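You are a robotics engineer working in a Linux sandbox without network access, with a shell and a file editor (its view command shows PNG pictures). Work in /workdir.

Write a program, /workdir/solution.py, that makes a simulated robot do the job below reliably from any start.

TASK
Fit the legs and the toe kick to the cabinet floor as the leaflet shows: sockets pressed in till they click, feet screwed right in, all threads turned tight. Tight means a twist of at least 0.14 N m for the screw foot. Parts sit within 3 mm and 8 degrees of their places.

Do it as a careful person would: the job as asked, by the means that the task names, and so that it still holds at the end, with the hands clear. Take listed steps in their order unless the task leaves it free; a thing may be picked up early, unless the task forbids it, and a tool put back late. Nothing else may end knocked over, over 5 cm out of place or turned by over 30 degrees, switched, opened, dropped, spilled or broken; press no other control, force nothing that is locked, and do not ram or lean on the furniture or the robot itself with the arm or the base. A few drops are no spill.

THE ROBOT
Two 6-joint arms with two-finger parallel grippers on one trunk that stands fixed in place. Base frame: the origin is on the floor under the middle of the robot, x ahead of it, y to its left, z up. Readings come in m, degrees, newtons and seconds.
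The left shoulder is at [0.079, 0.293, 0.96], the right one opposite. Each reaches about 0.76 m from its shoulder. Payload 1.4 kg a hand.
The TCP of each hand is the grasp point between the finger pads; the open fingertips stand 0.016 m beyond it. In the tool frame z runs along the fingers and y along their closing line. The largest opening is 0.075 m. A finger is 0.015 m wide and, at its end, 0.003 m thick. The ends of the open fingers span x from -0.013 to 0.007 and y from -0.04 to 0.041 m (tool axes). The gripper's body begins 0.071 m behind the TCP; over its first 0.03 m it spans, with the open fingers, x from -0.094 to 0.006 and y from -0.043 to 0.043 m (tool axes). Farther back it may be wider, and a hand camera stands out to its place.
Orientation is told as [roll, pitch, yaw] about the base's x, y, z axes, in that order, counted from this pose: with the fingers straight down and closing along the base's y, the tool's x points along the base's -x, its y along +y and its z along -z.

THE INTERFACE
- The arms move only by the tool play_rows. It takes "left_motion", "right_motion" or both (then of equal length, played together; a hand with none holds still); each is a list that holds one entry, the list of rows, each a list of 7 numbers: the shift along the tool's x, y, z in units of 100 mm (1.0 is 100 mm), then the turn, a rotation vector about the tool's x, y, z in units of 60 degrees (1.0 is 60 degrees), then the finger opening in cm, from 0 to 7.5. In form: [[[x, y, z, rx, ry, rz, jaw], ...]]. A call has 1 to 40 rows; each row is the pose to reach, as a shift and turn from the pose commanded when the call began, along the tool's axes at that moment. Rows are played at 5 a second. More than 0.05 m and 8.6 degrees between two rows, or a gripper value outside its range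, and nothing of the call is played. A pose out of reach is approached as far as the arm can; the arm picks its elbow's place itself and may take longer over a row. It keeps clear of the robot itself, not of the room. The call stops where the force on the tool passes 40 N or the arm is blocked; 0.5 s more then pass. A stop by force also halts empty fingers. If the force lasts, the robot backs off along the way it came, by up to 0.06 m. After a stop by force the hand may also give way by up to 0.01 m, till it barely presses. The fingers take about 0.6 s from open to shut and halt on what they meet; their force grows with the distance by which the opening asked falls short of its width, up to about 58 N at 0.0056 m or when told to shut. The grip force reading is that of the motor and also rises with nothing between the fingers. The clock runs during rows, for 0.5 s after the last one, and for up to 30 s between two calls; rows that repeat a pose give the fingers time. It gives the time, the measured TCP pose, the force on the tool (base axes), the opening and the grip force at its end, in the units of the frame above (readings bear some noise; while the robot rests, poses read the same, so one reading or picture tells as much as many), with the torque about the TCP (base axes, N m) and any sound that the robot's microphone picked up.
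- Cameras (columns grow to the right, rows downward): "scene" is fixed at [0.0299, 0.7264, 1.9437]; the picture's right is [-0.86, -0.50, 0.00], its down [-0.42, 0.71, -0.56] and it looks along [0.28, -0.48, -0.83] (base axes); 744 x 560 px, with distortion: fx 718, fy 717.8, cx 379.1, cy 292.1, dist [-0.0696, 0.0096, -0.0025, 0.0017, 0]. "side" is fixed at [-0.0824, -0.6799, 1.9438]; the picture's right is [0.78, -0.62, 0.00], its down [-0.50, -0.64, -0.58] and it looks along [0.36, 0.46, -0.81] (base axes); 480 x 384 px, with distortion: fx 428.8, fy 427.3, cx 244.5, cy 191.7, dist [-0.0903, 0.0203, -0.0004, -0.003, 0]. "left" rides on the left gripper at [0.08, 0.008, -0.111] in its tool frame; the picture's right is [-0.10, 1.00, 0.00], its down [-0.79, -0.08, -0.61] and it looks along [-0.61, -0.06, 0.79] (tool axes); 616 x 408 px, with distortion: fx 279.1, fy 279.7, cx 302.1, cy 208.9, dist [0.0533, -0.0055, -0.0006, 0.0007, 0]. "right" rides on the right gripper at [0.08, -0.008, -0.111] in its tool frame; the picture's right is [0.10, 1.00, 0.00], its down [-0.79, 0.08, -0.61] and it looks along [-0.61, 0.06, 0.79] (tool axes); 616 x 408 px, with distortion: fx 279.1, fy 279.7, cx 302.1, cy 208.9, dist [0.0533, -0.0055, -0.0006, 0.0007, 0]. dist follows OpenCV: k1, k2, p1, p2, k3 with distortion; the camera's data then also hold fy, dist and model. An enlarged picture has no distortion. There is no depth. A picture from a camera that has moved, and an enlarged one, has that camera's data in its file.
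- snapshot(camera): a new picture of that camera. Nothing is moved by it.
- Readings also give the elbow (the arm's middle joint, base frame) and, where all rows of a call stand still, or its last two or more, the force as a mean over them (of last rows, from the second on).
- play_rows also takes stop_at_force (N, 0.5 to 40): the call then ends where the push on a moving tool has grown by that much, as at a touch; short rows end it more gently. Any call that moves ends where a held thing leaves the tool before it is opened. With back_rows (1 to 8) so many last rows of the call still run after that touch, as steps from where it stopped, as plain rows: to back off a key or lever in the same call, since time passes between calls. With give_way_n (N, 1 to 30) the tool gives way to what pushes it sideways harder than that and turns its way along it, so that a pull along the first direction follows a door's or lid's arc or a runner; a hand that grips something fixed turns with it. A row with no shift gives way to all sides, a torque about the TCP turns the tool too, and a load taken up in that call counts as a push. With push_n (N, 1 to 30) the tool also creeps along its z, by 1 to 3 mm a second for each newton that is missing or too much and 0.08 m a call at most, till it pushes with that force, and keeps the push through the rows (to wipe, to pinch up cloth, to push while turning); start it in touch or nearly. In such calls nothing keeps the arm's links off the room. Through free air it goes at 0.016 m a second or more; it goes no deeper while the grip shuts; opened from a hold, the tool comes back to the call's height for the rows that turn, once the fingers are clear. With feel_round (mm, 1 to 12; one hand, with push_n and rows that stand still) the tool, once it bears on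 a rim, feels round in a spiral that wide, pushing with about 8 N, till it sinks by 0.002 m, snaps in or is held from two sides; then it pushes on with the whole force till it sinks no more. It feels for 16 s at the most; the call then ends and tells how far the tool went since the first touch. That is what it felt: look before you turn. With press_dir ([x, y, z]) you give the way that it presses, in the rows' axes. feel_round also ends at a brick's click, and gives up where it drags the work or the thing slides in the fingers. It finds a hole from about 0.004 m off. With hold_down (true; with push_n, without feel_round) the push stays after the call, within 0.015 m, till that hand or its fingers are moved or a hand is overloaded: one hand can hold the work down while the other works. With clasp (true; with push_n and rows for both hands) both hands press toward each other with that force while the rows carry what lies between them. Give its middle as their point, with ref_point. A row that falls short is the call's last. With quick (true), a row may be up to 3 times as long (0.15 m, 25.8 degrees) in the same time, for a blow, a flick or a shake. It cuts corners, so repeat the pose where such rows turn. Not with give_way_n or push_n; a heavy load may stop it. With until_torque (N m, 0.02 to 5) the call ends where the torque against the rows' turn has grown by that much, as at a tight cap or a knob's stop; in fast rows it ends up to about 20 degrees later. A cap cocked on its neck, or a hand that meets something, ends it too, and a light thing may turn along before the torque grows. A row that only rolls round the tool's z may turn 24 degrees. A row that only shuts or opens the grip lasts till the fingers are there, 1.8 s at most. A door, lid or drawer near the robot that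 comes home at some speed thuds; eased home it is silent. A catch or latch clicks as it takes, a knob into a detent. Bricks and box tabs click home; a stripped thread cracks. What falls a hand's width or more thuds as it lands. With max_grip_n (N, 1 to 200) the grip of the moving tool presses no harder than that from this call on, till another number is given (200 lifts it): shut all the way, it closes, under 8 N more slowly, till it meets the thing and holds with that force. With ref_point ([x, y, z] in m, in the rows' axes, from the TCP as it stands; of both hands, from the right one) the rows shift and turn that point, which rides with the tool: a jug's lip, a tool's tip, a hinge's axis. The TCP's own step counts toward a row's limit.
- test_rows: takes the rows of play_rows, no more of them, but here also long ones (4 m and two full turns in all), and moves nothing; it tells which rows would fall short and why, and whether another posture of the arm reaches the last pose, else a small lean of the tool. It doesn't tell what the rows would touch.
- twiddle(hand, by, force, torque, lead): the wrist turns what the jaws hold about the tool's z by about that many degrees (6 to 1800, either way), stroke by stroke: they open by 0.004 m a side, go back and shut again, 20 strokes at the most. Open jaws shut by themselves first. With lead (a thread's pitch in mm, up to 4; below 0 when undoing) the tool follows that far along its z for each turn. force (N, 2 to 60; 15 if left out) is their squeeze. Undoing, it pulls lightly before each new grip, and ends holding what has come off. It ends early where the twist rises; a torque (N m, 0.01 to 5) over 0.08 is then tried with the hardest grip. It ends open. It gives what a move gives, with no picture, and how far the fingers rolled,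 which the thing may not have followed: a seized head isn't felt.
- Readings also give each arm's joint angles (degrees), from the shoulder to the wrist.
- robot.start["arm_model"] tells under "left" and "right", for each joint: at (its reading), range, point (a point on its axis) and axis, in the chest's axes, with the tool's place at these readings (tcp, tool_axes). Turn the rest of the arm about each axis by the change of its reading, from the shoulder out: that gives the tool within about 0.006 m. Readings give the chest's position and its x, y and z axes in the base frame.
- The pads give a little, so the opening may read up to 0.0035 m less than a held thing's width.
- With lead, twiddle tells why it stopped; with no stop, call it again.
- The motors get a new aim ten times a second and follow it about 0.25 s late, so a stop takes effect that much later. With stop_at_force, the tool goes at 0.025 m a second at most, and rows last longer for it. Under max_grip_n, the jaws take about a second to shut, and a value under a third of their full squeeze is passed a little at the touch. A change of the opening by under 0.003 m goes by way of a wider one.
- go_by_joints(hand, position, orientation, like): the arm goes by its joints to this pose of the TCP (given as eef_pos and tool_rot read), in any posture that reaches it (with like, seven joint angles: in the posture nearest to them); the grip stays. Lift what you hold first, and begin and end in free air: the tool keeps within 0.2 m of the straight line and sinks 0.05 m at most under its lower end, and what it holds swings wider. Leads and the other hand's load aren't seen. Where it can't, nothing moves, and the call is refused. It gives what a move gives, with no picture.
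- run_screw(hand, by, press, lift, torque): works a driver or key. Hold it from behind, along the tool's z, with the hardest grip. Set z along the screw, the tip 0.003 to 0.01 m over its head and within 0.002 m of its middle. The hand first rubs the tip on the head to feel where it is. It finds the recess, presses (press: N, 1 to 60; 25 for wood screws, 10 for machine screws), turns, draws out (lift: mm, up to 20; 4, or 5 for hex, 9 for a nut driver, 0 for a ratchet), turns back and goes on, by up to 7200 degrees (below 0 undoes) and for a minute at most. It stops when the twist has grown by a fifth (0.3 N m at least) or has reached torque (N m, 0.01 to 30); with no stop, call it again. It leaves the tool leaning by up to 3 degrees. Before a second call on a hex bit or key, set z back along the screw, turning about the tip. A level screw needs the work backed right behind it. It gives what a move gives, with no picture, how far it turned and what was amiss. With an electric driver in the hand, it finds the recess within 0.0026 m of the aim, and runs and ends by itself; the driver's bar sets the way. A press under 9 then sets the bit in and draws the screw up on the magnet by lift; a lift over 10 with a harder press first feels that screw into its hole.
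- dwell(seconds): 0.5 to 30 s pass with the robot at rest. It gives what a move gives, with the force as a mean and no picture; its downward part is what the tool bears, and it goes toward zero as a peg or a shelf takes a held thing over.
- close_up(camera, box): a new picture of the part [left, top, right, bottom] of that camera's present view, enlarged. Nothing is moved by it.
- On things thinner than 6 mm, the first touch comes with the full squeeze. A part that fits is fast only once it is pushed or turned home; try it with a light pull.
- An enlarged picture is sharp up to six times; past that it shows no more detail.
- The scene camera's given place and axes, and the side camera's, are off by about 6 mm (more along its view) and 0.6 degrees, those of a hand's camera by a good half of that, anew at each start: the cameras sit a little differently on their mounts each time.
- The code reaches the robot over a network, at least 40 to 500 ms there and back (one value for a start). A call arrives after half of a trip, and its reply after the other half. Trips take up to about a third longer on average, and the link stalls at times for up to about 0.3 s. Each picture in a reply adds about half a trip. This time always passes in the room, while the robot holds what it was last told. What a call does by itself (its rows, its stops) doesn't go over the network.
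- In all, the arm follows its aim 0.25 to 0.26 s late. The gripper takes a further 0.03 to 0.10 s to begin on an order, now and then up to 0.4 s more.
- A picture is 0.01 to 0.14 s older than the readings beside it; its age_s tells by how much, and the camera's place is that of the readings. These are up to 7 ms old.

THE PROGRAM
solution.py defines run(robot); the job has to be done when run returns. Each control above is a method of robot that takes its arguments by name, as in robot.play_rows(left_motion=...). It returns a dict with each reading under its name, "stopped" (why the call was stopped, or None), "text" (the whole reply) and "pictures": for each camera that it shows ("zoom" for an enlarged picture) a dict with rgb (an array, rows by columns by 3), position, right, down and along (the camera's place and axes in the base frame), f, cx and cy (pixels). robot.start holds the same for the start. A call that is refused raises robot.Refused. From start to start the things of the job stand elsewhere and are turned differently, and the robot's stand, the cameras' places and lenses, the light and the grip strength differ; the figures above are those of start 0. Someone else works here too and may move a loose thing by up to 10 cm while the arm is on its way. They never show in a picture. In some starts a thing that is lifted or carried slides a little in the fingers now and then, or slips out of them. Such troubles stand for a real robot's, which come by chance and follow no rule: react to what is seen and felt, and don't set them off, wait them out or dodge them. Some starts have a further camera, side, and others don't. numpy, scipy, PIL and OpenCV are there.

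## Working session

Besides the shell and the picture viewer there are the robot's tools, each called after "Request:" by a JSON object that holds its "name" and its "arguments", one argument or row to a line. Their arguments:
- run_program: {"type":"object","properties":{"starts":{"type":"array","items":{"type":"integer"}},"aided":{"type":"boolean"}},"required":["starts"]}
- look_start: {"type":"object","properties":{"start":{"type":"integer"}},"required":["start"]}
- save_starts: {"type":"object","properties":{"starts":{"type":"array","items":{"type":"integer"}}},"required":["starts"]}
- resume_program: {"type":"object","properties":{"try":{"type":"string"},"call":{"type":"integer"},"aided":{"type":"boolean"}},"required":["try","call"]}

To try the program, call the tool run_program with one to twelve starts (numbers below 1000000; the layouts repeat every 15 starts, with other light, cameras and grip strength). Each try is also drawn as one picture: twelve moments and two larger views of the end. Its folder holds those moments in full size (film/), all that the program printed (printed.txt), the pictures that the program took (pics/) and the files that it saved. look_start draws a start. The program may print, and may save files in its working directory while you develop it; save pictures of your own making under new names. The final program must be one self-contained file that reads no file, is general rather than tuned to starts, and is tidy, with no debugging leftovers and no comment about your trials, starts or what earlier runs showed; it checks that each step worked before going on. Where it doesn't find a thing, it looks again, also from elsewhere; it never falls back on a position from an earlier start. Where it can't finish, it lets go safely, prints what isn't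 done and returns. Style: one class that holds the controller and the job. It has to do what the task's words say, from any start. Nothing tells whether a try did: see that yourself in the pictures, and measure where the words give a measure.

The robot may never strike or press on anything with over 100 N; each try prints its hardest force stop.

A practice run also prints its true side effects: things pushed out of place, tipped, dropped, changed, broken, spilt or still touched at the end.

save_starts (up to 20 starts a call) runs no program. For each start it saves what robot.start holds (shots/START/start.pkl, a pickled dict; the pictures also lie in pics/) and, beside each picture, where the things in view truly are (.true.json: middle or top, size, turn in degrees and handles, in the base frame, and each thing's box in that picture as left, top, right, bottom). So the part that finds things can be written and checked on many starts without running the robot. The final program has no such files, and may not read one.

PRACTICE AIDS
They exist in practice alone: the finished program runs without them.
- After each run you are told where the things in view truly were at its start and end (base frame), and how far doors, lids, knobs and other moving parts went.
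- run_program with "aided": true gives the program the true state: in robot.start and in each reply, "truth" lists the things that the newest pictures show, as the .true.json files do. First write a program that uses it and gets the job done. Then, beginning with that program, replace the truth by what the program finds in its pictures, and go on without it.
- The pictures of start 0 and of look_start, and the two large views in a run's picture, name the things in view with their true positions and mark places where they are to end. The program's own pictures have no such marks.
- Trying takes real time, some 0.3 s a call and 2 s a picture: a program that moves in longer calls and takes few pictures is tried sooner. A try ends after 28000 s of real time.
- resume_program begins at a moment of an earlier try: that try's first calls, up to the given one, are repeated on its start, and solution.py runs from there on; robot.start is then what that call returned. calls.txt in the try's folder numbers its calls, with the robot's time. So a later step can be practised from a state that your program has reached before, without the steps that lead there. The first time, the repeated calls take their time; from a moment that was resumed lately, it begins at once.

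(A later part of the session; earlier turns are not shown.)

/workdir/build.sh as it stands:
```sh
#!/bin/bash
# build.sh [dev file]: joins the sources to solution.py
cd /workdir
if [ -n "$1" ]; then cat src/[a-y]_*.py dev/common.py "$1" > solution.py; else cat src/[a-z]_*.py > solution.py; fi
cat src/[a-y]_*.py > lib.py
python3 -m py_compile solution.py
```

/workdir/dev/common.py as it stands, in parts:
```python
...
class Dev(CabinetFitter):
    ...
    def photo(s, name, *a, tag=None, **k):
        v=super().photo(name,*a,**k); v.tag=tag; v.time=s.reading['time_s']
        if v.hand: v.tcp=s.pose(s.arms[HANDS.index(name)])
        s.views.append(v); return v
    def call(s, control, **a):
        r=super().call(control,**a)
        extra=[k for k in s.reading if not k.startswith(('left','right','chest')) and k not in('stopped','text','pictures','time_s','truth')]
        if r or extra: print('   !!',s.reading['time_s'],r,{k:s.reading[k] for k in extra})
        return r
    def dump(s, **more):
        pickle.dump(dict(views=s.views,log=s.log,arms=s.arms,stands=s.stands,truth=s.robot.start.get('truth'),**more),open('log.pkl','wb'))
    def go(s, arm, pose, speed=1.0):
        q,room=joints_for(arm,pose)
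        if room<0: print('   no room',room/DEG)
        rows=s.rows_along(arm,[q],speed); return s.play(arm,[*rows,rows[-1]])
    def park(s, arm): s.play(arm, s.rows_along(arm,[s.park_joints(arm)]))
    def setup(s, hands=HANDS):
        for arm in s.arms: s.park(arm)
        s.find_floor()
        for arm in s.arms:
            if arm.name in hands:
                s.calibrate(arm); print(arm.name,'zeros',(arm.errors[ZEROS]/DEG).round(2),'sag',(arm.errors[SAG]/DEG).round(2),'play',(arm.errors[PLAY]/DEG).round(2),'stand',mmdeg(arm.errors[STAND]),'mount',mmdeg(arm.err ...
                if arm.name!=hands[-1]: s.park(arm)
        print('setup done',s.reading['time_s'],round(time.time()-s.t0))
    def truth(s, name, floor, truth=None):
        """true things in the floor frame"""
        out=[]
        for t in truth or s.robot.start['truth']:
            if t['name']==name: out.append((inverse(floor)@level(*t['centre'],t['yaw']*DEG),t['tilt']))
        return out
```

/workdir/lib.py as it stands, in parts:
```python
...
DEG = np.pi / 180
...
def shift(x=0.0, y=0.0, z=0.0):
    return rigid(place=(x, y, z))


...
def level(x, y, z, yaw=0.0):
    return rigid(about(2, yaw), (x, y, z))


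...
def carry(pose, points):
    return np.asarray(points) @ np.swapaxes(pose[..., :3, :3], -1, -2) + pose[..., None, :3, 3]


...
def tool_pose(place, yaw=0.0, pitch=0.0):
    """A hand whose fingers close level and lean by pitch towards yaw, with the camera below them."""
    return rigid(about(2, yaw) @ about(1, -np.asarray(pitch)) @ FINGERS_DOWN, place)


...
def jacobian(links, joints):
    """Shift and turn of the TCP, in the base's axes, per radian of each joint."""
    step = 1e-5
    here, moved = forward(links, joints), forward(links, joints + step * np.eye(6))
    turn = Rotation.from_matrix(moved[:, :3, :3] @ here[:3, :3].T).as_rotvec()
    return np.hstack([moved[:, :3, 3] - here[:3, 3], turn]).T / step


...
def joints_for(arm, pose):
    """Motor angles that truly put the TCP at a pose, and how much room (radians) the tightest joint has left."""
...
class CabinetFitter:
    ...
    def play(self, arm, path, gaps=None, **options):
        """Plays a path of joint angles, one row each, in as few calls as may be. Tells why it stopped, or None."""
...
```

View /tmp/a.png

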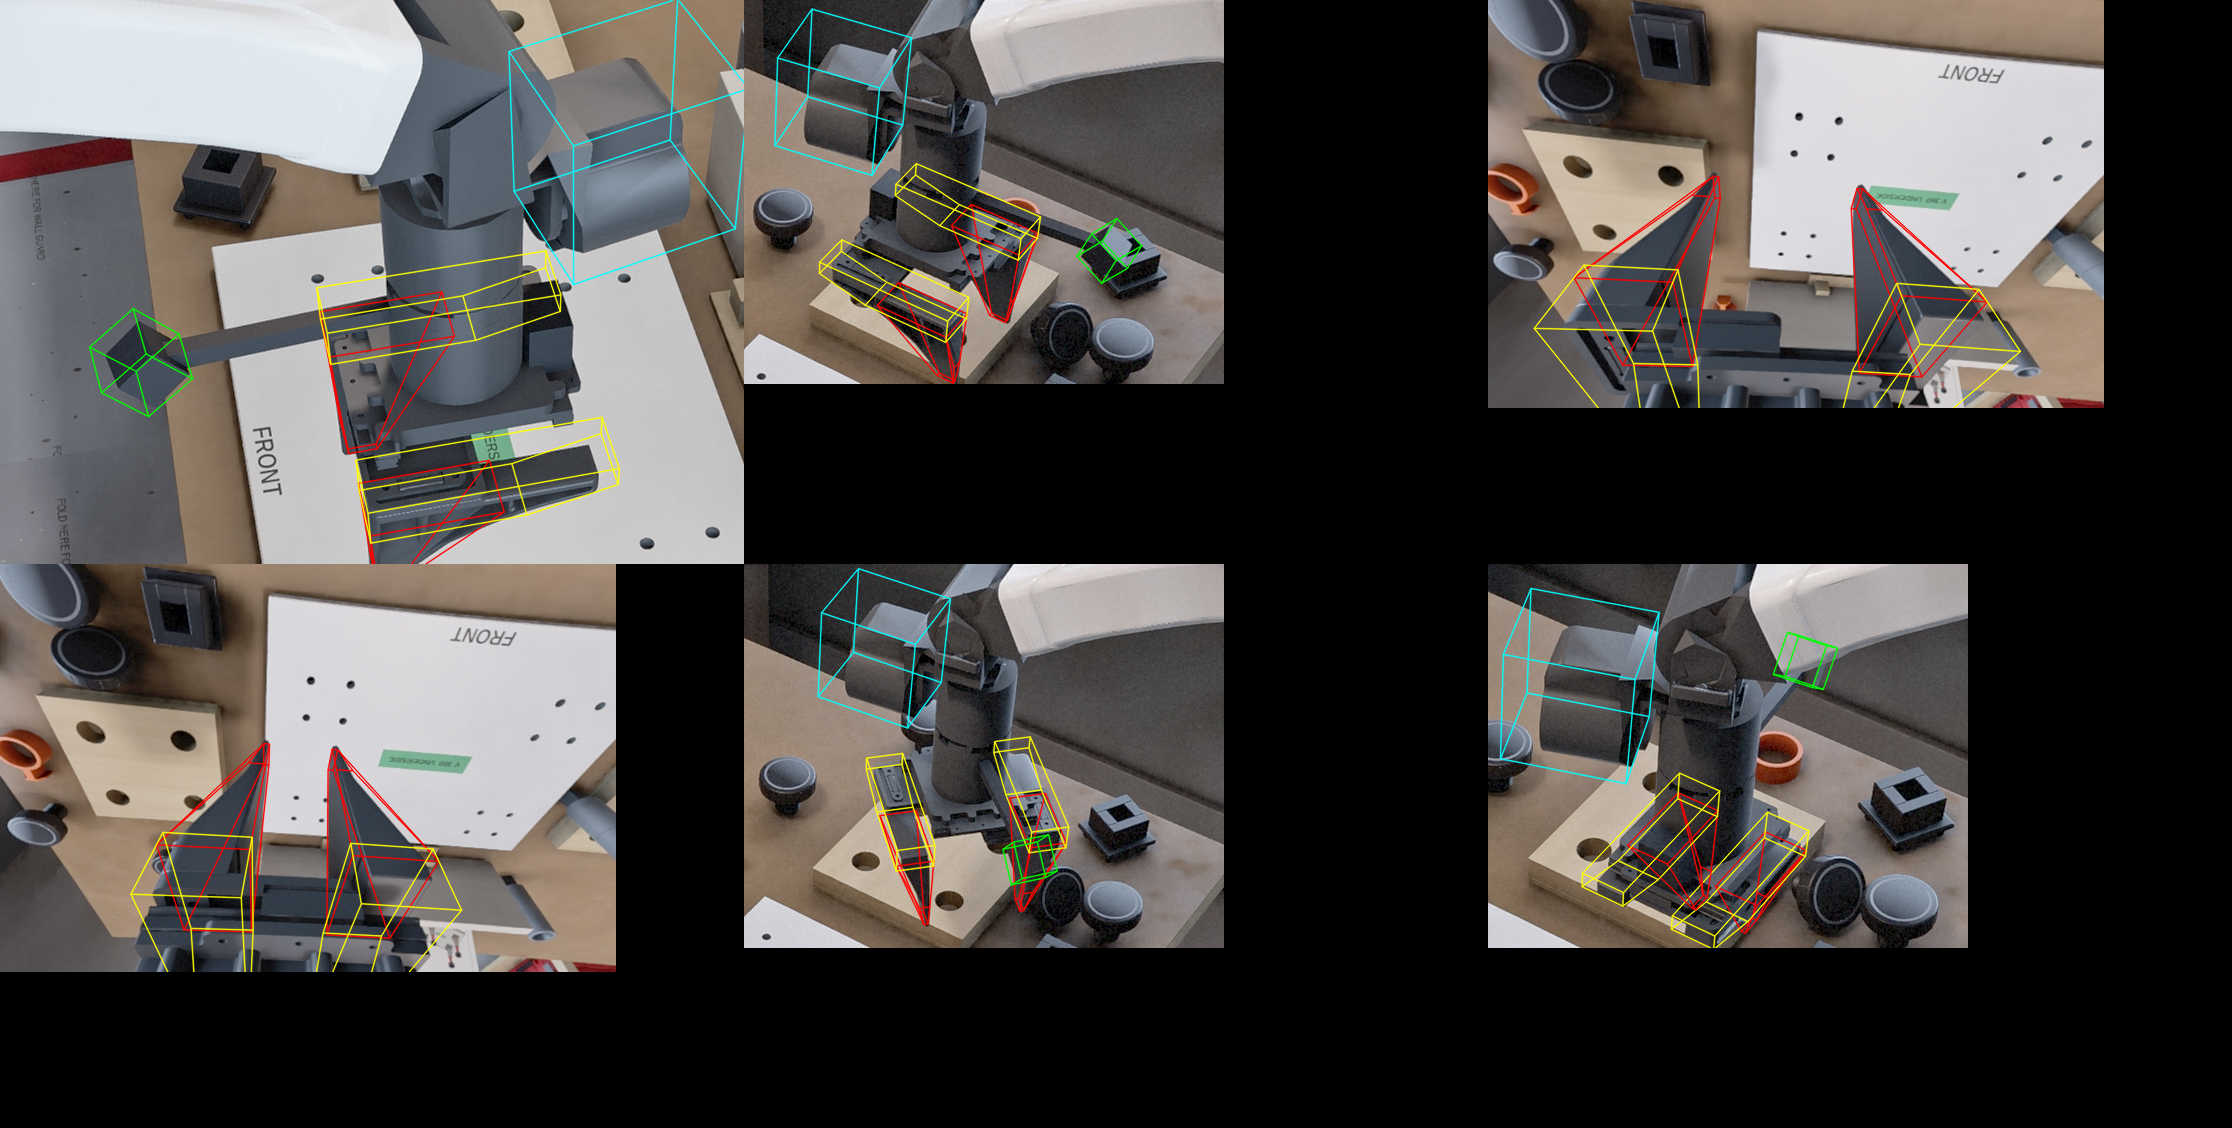

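```bash
cd /workdir
sed -i "s/and k not in('stopped','text','pictures','time_s','truth')/and k not in('stopped','text','pictures','time_s','truth','stops so far') and not k.startswith('stopped')/" dev/common.py
cat > dev/e3.py <<'EOF'
def run(robot):
    s=Dev(robot); s.setup(); L,R=s.arms
    tk=[t for t in robot.start['truth'] if t['name']=='toe kick'][0]
    floor=level(0.5,-0.07,0.74) if tk['centre'][0]>0.65 else level(0.4,-0.02,0.74)
    def e(): 
        d=R.joints-R.aim; return f"{(d/DEG).round(2)} {np.linalg.norm((jacobian(R.links,R.joints)@d)[:3])*1000:.1f}"
    try:
        rng=np.random.default_rng(0)
        def goal(): return tool_pose(np.r_[rng.uniform(-0.09,0.05),rng.uniform(-0.14,-0.05),0.07],rng.uniform(-10,40)*DEG,rng.uniform(20,35)*DEG)
        s.go(R,goal()); print('hold',e())
        for i in range(4): s.play(R,[R.aim]); print('hold',e())
        s.call('dwell',seconds=3); print('dwell',e())
        for i in range(3): s.play(R,[R.aim]*5); print('hold5',e())
        for i in range(8):
            s.play(R,[R.aim+0.1*DEG]); print('step+',e())
        for i in range(8):
            s.play(R,[R.aim-0.1*DEG]); print('step-',e())
        for name,amp,n,rep in(('d1',1.5,8,1),('d2',1.0,6,2)):
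            for k in range(4):
                s.go(R,goal()); a=R.aim.copy(); e0=e(); sg=np.sign(a-R.joints)
                s.play(R,[a+sg*(-1)**i*amp*DEG*(1-i/n) for i in range(n+1) for _ in range(rep)]); print(name,e0,'->',e())
        # part portraits
        for arm in (R,L):
            side=1 if arm is L else -1; base=carry(arm.stand,[arm.links.base])[0]
            if arm is L: s.park(R)
            for name in ('leg socket','leg tube','screw foot','toe kick clip'):
                c=[(p,t) for p,t in s.truth(name,floor) if p[1,3]*side>0 and t<5 and np.linalg.norm((p[:3,3]-base)[:2])<0.6]
                if not c: continue
                P=min(c,key=lambda a:abs(np.linalg.norm((a[0][:3,3]-base)[:2])-0.47))[0]; az=np.arctan2(*(P[:2,3]-base[:2])[::-1])
                for dy,pitch in((0,0),(-30,25),(30,25)):
                    yaw=az+dy*DEG; h=0.135 if name=='leg tube' else 0.115
                    b=0.05 if pitch==0 else 0.06
                    g=tool_pose([P[0,3]-b*np.cos(yaw),P[1,3]-b*np.sin(yaw),h],yaw,pitch*DEG)
                    if joints_for(arm,g)[1]<0: continue
                    s.go(arm,shift(z=0.04)@g); s.go(arm,g)
                    v=s.photo(arm.name,P[:3,3]+np.array(list(itertools.product((-.03,.03),(-.03,.03),(-.045,.045) if name=='leg tube' else (-.02,.02)))),0.05,tag=name); v.P=P
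                    s.go(arm,shift(z=0.04)@g)
    finally: s.dump()
EOF
./build.sh dev/e3.py
```

```text
(no output)
```

Request:
{"name": "run_program", "arguments": {
  "starts": [4,3],
  "aided": true
}}

```text
start 4: the program ran to its end; ended at 174 s after 133 calls; force stops 0; side effects: none; picture: runs/007_start4/film.png
truly, at the start (base frame, m): leg tube middle [0.441, 0.36, 0.785], turned 9.0 degrees; leg tube middle [0.716, 0.162, 0.785], turned 109.0 degrees; leg tube middle [0.447, 0.419, 0.785], turned -121.0 degrees; leg tube middle [0.528, 0.142, 0.785], turned 176.0 degrees; toe kick clip middle [0.747, -0.292, 0.749], turned -91.0 degrees; toe kick clip middle [0.529, -0.516, 0.749], turned 88.0 degrees; toe kick middle [0.679, -0.07, 0.796], turned -90.0 degrees; leg socket middle [0.362, -0.318, 0.758], turned 90.0 degrees; screw foot middle [0.413, -0.398, 0.76], turned -91.0 degrees; leg socket middle [0.357, 0.168, 0.758], turned -116.0 degrees; screw foot middle [0.686, -0.377, 0.761], turned -28.0 degrees; leg socket middle [0.404, -0.513, 0.758], turned 151.0 degrees; screw foot middle [0.622, -0.526, 0.761], turned -90.0 degrees; leg socket middle [0.356, 0.267, 0.758], turned -176.0 degrees; screw foot middle [0.352, -0.401, 0.761], turned -168.0 degrees; holder block middle [0.525, 0.24, 0.752], turned -90.0 degrees
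truly, at the end (base frame, m): leg tube middle [0.441, 0.36, 0.785], turned 9.0 degrees; leg tube middle [0.716, 0.162, 0.785], turned 109.0 degrees; leg tube middle [0.447, 0.419, 0.785], turned -121.0 degrees; leg tube middle [0.528, 0.142, 0.785], turned 176.0 degrees; toe kick clip middle [0.747, -0.292, 0.749], turned -91.0 degrees; toe kick clip middle [0.529, -0.516, 0.749], turned 88.0 degrees; toe kick middle [0.679, -0.07, 0.796], turned -90.0 degrees; leg socket middle [0.362, -0.318, 0.758], turned 90.0 degrees; screw foot middle [0.413, -0.398, 0.76], turned -91.0 degrees; leg socket middle [0.357, 0.168, 0.758], turned -116.0 degrees; screw foot middle [0.686, -0.377, 0.761], turned -28.0 degrees; leg socket middle [0.404, -0.513, 0.758], turned 151.0 degrees; screw foot middle [0.622, -0.526, 0.761], turned -90.0 degrees; leg socket middle [0.356, 0.267, 0.758], turned -176.0 degrees; screw foot middle [0.352, -0.401, 0.761], turned -168.0 degrees; holder block middle [0.525, 0.24, 0.752], turned -90.0 degrees
5 -0.09]
right 3 [-0.72 -1.12 -0.68  0.27 -0.03 -0.31]
right 4 [ 0.5  -0.24  0.49 -0.22  0.15 -0.23]
right 5 [-0.   -0.08 -0.82  0.19  0.1   0.1 ]
right 6 [ 0.84 -0.63 -0.5   0.05 -0.15  0.02]
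right 7 [ 0.06 -0.15  0.14  0.32 -0.15  0.09]
right zeros [ 0.02 -0.04  0.22  1.14  0.32 -1.2 ] sag [-0.    0.25  0.08  0.45  0.05  0.  ] play [-0.1  -0.06 -0.06 -0.06 -0.01 -0.04] stand [ 0.54  3.87  0.07 -0.62 -0.28  0.07] mount [ 0.76 -2.17 -3.24 -0.02  0.2   0.11]
setup done 46.5 73
hold [ 0.28  0.19  0.37  0.04 -0.19 -0.3 ] 5.0
hold [ 0.28  0.18  0.36  0.06 -0.19 -0.3 ] 5.0
hold [ 0.27  0.19  0.33  0.07 -0.19 -0.31] 4.9
hold [ 0.26  0.19  0.33  0.08 -0.16 -0.22] 4.9
hold [ 0.26  0.19  0.33  0.08 -0.16 -0.22] 4.9
dwell [ 0.25  0.19  0.34  0.08 -0.16 -0.23] 4.8
hold5 [ 0.24  0.17  0.34  0.09 -0.17 -0.24] 4.7
hold5 [ 0.24  0.17  0.34  0.09 -0.17 -0.24] 4.7
hold5 [ 0.23  0.16  0.35  0.08 -0.17 -0.26] 4.7
step+ [ 0.17  0.07  0.4  -0.11 -0.1  -0.11] 3.6
step+ [-0.01 -0.01  0.54 -0.31 -0.36 -0.17] 3.1
step+ [ 0.22 -0.1   0.27 -0.03  0.07 -0.03] 2.0
step+ [ 0.08 -0.22  0.23 -0.2  -0.07  0.02] 1.1
step+ [-0.08 -0.07 -0.02  0.14 -0.23 -0.15] 0.6
step+ [-0.14 -0.21 -0.03 -0.02 -0.36 -0.32] 1.9
step+ [-0.15 -0.18  0.22 -0.02 -0.39 -0.35] 1.0
step+ [-0.28 -0.38  0.23 -0.27 -0.55 -0.49] 2.2
step- [-0.2  -0.28  0.39 -0.23 -0.45 -0.41] 1.1
step- [-0.   -0.28  0.53 -0.38 -0.29 -0.26] 1.2
step- [ 0.   -0.09  0.48 -0.22 -0.19 -0.16] 2.4
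step- [ 0.07  0.05  0.3   0.   -0.12 -0.01] 2.8
step- [0.1  0.07 0.21 0.06 0.02 0.07] 2.4
step- [0.32 0.11 0.2  0.1  0.08 0.06] 3.5
step- [ 0.07  0.2   0.07  0.06 -0.15  0.25] 2.5
step- [0.13 0.36 0.07 0.15 0.07 0.31] 3.8
d1 [-0.23  0.01 -0.23  0.37  0.16  0.12] 2.4 -> [-0.12 -0.01  0.3  -0.03 -0.15 -0.2 ] 2.4
d1 [-0.32 -0.38  0.21 -0.22  0.23  0.01] 3.9 -> [ 0.08 -0.09  0.39 -0.16  0.09 -0.01] 1.8
d1 [ 0.11 -0.65  0.42  0.12  0.08 -0.03] 3.4 -> [-0.01  0.1   0.05 -0.25  0.04 -0.14] 1.0
d1 [-0.13  0.35 -0.23  0.22 -0.13 -0.33] 2.3 -> [-0.01  0.    0.01  0.03 -0.07  0.01] 0.2
d2 [ 0.2  -0.09 -0.04  0.64  0.36  0.34] 2.1 -> [ 0.11 -0.05 -0.01  0.19  0.13  0.21] 0.8
d2 [ 0.43 -0.36  0.23 -0.38  0.36  0.39] 3.4 -> [ 0.1  -0.1   0.31 -0.22 -0.05 -0.09] 1.4
d2 [-0.23 -0.39  0.54 -0.43 -0.46 -0.47] 1.4 -> [-0.1   0.04  0.31 -0.26 -0.07 -0.18] 2.0
d2 [-0.22  0.4   0.11 -0.07 -0.14 -0.25] 3.7 -> [-0.11 -0.29  0.28 -0.38 -0.24 -0.11] 1.1
   no room -3.555137594296568
   no room -3.555137594296568
   no room -1.4404234137785923
   no room -1.4404234137785923

start 3: the program crashed; ended at 78 s after 64 calls; force stops 0; side effects: none; picture: runs/007_start3/film.png
truly, at the start (base frame, m): leg tube middle [0.688, 0.192, 0.757], turned -117.0 degrees; leg tube middle [0.663, 0.142, 0.785], turned 146.0 degrees; leg tube middle [0.516, 0.421, 0.785], turned -70.0 degrees; leg tube middle [0.565, 0.246, 0.757], turned 120.0 degrees; toe kick clip middle [0.583, -0.291, 0.749], turned -165.0 degrees; toe kick clip middle [0.615, -0.394, 0.749], turned 148.0 degrees; toe kick middle [0.579, -0.02, 0.796], turned -90.0 degrees; leg socket middle [0.304, -0.248, 0.758], turned 86.0 degrees; screw foot middle [0.398, -0.264, 0.767], turned -85.0 degrees; leg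 socket middle [0.255, 0.25, 0.758], turned 41.0 degrees; screw foot middle [0.246, -0.452, 0.761], turned 72.0 degrees; leg socket middle [0.3, -0.329, 0.758], turned -124.0 degrees; screw foot middle [0.488, -0.256, 0.767], turned -85.0 degrees; leg socket middle [0.389, 0.412, 0.758], turned 126.0 degrees; screw foot middle [0.467, -0.454, 0.761], turned 0.0 degrees; holder block middle [0.433, 0.262, 0.752], turned -87.0 degrees
truly, at the end (base frame, m): leg tube middle [0.688, 0.192, 0.757], turned -117.0 degrees; leg tube middle [0.663, 0.142, 0.785], turned 146.0 degrees; leg tube middle [0.516, 0.421, 0.785], turned -70.0 degrees; leg tube middle [0.565, 0.246, 0.757], turned 120.0 degrees; toe kick clip middle [0.583, -0.291, 0.749], turned -165.0 degrees; toe kick clip middle [0.615, -0.394, 0.749], turned 148.0 degrees; toe kick middle [0.579, -0.02, 0.796], turned -90.0 degrees; leg socket middle [0.304, -0.248, 0.758], turned 86.0 degrees; screw foot middle [0.398, -0.264, 0.767], turned -85.0 degrees; leg socket middle [0.255, 0.25, 0.758], turned 41.0 degrees; screw foot middle [0.246, -0.452, 0.761], turned 72.0 degrees; leg socket middle [0.3, -0.329, 0.758], turned -124.0 degrees; screw foot middle [0.488, -0.256, 0.767], turned -85.0 degrees; leg socket middle [0.389, 0.412, 0.758], turned 126.0 degrees; screw foot middle [0.467, -0.454, 0.761], turned 0.0 degrees; cabinet floor middle [0.383, -0.02, 0.749], turned -90.0 degrees
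d [-11.94   7.44  -0.43  -0.7   -0.57   0.14] mount [ 1.51 -2.65 -1.01 -0.11 -0.1  -0.16]
setup done 46.9 74
hold [ 0.33  0.6  -0.59  0.51 -0.4  -0.23] 3.6
hold [ 0.32  0.59 -0.58  0.5  -0.4  -0.24] 3.5
hold [ 0.32  0.59 -0.58  0.5  -0.4  -0.24] 3.5
hold [ 0.32  0.59 -0.58  0.5  -0.4  -0.24] 3.5
hold [ 0.32  0.59 -0.58  0.5  -0.4  -0.24] 3.5
dwell [ 0.31  0.57 -0.54  0.48 -0.4  -0.25] 3.4
hold5 [ 0.31  0.57 -0.54  0.48 -0.4  -0.25] 3.4
hold5 [ 0.3   0.56 -0.52  0.48 -0.41 -0.26] 3.4
hold5 [ 0.3   0.56 -0.52  0.48 -0.41 -0.26] 3.4
step+ [ 0.35  0.5  -0.55  0.39 -0.19  0.09] 3.1
step+ [ 0.28  0.29 -0.28  0.17 -0.26  0.05] 2.8
step+ [ 0.26  0.16 -0.22 -0.02 -0.15 -0.07] 2.3
step+ [ 0.04  0.21 -0.36  0.36 -0.16  0.02] 0.9
step+ [ 0.04  0.02 -0.2   0.11 -0.24  0.02] 1.5
step+ [-0.07 -0.05 -0.06  0.14 -0.32 -0.12] 0.6
step+ [-0.21 -0.15 -0.17  0.07 -0.41 -0.16] 2.0
step+ [-0.22 -0.31 -0.11  0.01 -0.49 -0.25] 2.7
step- [-0.13 -0.18 -0.03  0.09 -0.39 -0.15] 1.2
step- [ 0.03 -0.19  0.14 -0.13 -0.11 -0.06] 0.8
step- [ 0.07  0.01  0.16  0.04 -0.07  0.09] 1.5
step- [ 0.12  0.12  0.21  0.12 -0.03  0.23] 2.8
step- [0.27 0.23 0.06 0.15 0.18 0.33] 2.7
step- [ 0.08  0.36 -0.05  0.18 -0.05  0.3 ] 2.5
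step- [ 0.18  0.38 -0.27  0.35 -0.02  0.15] 2.0
step- [ 0.14  0.52 -0.19  0.38  0.16  0.  ] 3.1
d1 [-0.05 -0.51  0.38  0.17  0.44  0.18] 2.9 -> [-0.1   0.14 -0.28  0.23 -0.16  0.07] 0.7
Traceback (most recent call last):
  File "solution.py", line 606, in run
    s.play(R,[a+sg*(-1)**i*amp*DEG*(1-i/n) for i in range(n+1) for _ in range(rep)]); print(name,e0,'->',e())
    ~~~~~~^^^^^^^^^^^^^^^^^^^^^^^^^^^^^^^^^^^^^^^^^^^^^^^^^^^^^^^^^^^^^^^^^^^^^^^^^^
  File "solution.py", line 395, in play
    stopped = self.call("play_rows", **{f"{arm.name}_motion": [rows.round(6).tolist()]}, **options)
  File "solution.py", line 561, in call
    r=super().call(control,**a)
  File "solution.py", line 370, in call
    self.reading = getattr(self.robot, control)(**arguments)
                   ~~~~~~~~~~~~~~~~~~~~~~~~~~~~^^^^^^^^^^^^^
Refused: row 2 steps farther than a row can; nothing moved
```

```bash
cd /workdir; grep -E "^(hold|dwell|step|d1|d2)" runs/007_start4/printed.txt; echo; grep -E "^(hold|d1|d2)" runs/007_start3/printed.txt; ls -l --time-style=full-iso runs/007*/printed.txt
```

```text
hold [ 0.28  0.19  0.37  0.04 -0.19 -0.3 ] 5.0
hold [ 0.28  0.18  0.36  0.06 -0.19 -0.3 ] 5.0
hold [ 0.27  0.19  0.33  0.07 -0.19 -0.31] 4.9
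hold [ 0.26  0.19  0.33  0.08 -0.16 -0.22] 4.9
hold [ 0.26  0.19  0.33  0.08 -0.16 -0.22] 4.9
dwell [ 0.25  0.19  0.34  0.08 -0.16 -0.23] 4.8
hold5 [ 0.24  0.17  0.34  0.09 -0.17 -0.24] 4.7
hold5 [ 0.24  0.17  0.34  0.09 -0.17 -0.24] 4.7
hold5 [ 0.23  0.16  0.35  0.08 -0.17 -0.26] 4.7
step+ [ 0.17  0.07  0.4  -0.11 -0.1  -0.11] 3.6
step+ [-0.01 -0.01  0.54 -0.31 -0.36 -0.17] 3.1
step+ [ 0.22 -0.1   0.27 -0.03  0.07 -0.03] 2.0
step+ [ 0.08 -0.22  0.23 -0.2  -0.07  0.02] 1.1
step+ [-0.08 -0.07 -0.02  0.14 -0.23 -0.15] 0.6
step+ [-0.14 -0.21 -0.03 -0.02 -0.36 -0.32] 1.9
step+ [-0.15 -0.18  0.22 -0.02 -0.39 -0.35] 1.0
step+ [-0.28 -0.38  0.23 -0.27 -0.55 -0.49] 2.2
step- [-0.2  -0.28  0.39 -0.23 -0.45 -0.41] 1.1
step- [-0.   -0.28  0.53 -0.38 -0.29 -0.26] 1.2
step- [ 0.   -0.09  0.48 -0.22 -0.19 -0.16] 2.4
step- [ 0.07  0.05  0.3   0.   -0.12 -0.01] 2.8
step- [0.1  0.07 0.21 0.06 0.02 0.07] 2.4
step- [0.32 0.11 0.2  0.1  0.08 0.06] 3.5
step- [ 0.07  0.2   0.07  0.06 -0.15  0.25] 2.5
step- [0.13 0.36 0.07 0.15 0.07 0.31] 3.8
d1 [-0.23  0.01 -0.23  0.37  0.16  0.12] 2.4 -> [-0.12 -0.01  0.3  -0.03 -0.15 -0.2 ] 2.4
d1 [-0.32 -0.38  0.21 -0.22  0.23  0.01] 3.9 -> [ 0.08 -0.09  0.39 -0.16  0.09 -0.01] 1.8
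d1 [ 0.11 -0.65  0.42  0.12  0.08 -0.03] 3.4 -> [-0.01  0.1   0.05 -0.25  0.04 -0.14] 1.0
d1 [-0.13  0.35 -0.23  0.22 -0.13 -0.33] 2.3 -> [-0.01  0.    0.01  0.03 -0.07  0.01] 0.2
d2 [ 0.2  -0.09 -0.04  0.64  0.36  0.34] 2.1 -> [ 0.11 -0.05 -0.01  0.19  0.13  0.21] 0.8
d2 [ 0.43 -0.36  0.23 -0.38  0.36  0.39] 3.4 -> [ 0.1  -0.1   0.31 -0.22 -0.05 -0.09] 1.4
d2 [-0.23 -0.39  0.54 -0.43 -0.46 -0.47] 1.4 -> [-0.1   0.04  0.31 -0.26 -0.07 -0.18] 2.0
d2 [-0.22  0.4   0.11 -0.07 -0.14 -0.25] 3.7 -> [-0.11 -0.29  0.28 -0.38 -0.24 -0.11] 1.1

hold [ 0.33  0.6  -0.59  0.51 -0.4  -0.23] 3.6
hold [ 0.32  0.59 -0.58  0.5  -0.4  -0.24] 3.5
hold [ 0.32  0.59 -0.58  0.5  -0.4  -0.24] 3.5
hold [ 0.32  0.59 -0.58  0.5  -0.4  -0.24] 3.5
hold [ 0.32  0.59 -0.58  0.5  -0.4  -0.24] 3.5
hold5 [ 0.31  0.57 -0.54  0.48 -0.4  -0.25] 3.4
hold5 [ 0.3   0.56 -0.52  0.48 -0.41 -0.26] 3.4
hold5 [ 0.3   0.56 -0.52  0.48 -0.41 -0.26] 3.4
d1 [-0.05 -0.51  0.38  0.17  0.44  0.18] 2.9 -> [-0.1   0.14 -0.28  0.23 -0.16  0.07] 0.7
-rw-r--r-- 1 agent agent 3525 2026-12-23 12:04:22.272016065 +0000 runs/007_start3/printed.txt
-rw-r--r-- 1 agent agent 3153 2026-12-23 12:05:36.176018350 +0000 runs/007_start4/printed.txt
```

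```bash
cd /workdir && cat build.sh && ls -la . src dev tools runs | head -100
```

```text
#!/bin/bash
# build.sh [dev file]: joins the sources to solution.py
cd /workdir
if [ -n "$1" ]; then cat src/[a-y]_*.py dev/common.py "$1" > solution.py; else cat src/[a-z]_*.py > solution.py; fi
cat src/[a-y]_*.py > lib.py
python3 -m py_compile solution.py
.:
total 108
drwxr-xr-x 10 agent agent  4096 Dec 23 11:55 .
drwxr-xr-x 22 root  root   4096 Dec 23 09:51 ..
drwxr-xr-x  2 agent agent  4096 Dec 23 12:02 __pycache__
-rwxr-xr-x  1 agent agent   258 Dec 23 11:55 build.sh
drwxr-xr-x  2 agent agent  4096 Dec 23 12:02 dev
-rw-r--r--  1 agent agent 26613 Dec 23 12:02 lib.py
drwxr-xr-x  2 agent agent  4096 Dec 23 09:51 pics
drwxr-xr-x 11 agent agent  4096 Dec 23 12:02 runs
drwxr-xr-x 17 agent agent  4096 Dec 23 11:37 shots
-rw-r--r--  1 agent agent 31101 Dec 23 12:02 solution.py
drwxr-xr-x  2 agent agent  4096 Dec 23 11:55 src
drwxr-xr-x  3 agent agent  4096 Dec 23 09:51 start0
drwxr-xr-x  2 agent agent  4096 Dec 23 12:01 tools

dev:
total 28
drwxr-xr-x  2 agent agent 4096 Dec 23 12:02 .
drwxr-xr-x 10 agent agent 4096 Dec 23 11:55 ..
-rw-r--r--  1 agent agent 2123 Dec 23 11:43 base0.py
-rw-r--r--  1 agent agent 2096 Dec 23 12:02 common.py
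-rw-r--r--  1 agent agent 1315 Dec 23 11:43 e1.py
-rw-r--r--  1 agent agent 1793 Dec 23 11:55 e2.py
-rw-r--r--  1 agent agent 2392 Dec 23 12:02 e3.py

runs:
total 44
drwxr-xr-x 11 agent agent 4096 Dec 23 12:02 .
drwxr-xr-x 10 agent agent 4096 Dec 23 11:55 ..
drwxr-xr-x  4 agent agent 4096 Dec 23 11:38 002_start0
drwxr-xr-x  4 agent agent 4096 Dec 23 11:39 003_start8
drwxr-xr-x  4 agent agent 4096 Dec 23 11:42 004_start3
drwxr-xr-x  4 agent agent 4096 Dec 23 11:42 004_start7
drwxr-xr-x  4 agent agent 4096 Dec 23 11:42 004_start8
drwxr-xr-x  4 agent agent 4096 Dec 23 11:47 005_start3
drwxr-xr-x  4 agent agent 4096 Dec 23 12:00 006_start4
drwxr-xr-x  4 agent agent 4096 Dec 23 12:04 007_start3
drwxr-xr-x  4 agent agent 4096 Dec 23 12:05 007_start4

src:
total 40
drwxr-xr-x  2 agent agent  4096 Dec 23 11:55 .
drwxr-xr-x 10 agent agent  4096 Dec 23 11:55 ..
-rw-r--r--  1 agent agent  8817 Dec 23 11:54 a_geometry.py
-rw-r--r--  1 agent agent  6860 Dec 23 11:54 b_camera.py
-rw-r--r--  1 agent agent 10936 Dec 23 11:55 j_control.py

tools:
total 40
drwxr-xr-x  2 agent agent 4096 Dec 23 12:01 .
drwxr-xr-x 10 agent agent 4096 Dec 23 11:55 ..
-rw-r--r--  1 agent agent 1346 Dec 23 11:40 cam.py
-rw-r--r--  1 agent agent 1483 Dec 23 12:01 dv.py
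-rw-r--r--  1 agent agent 2735 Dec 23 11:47 fitkin.py
-rw-r--r--  1 agent agent 1606 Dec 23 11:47 fitkin2.py
-rw-r--r--  1 agent agent  618 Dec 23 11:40 layouts.py
-rw-r--r--  1 agent agent  313 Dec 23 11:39 mont.py
-rw-r--r--  1 agent agent 2530 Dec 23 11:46 pnp.py
-rw-r--r--  1 agent agent 2317 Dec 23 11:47 pnp2.py
```

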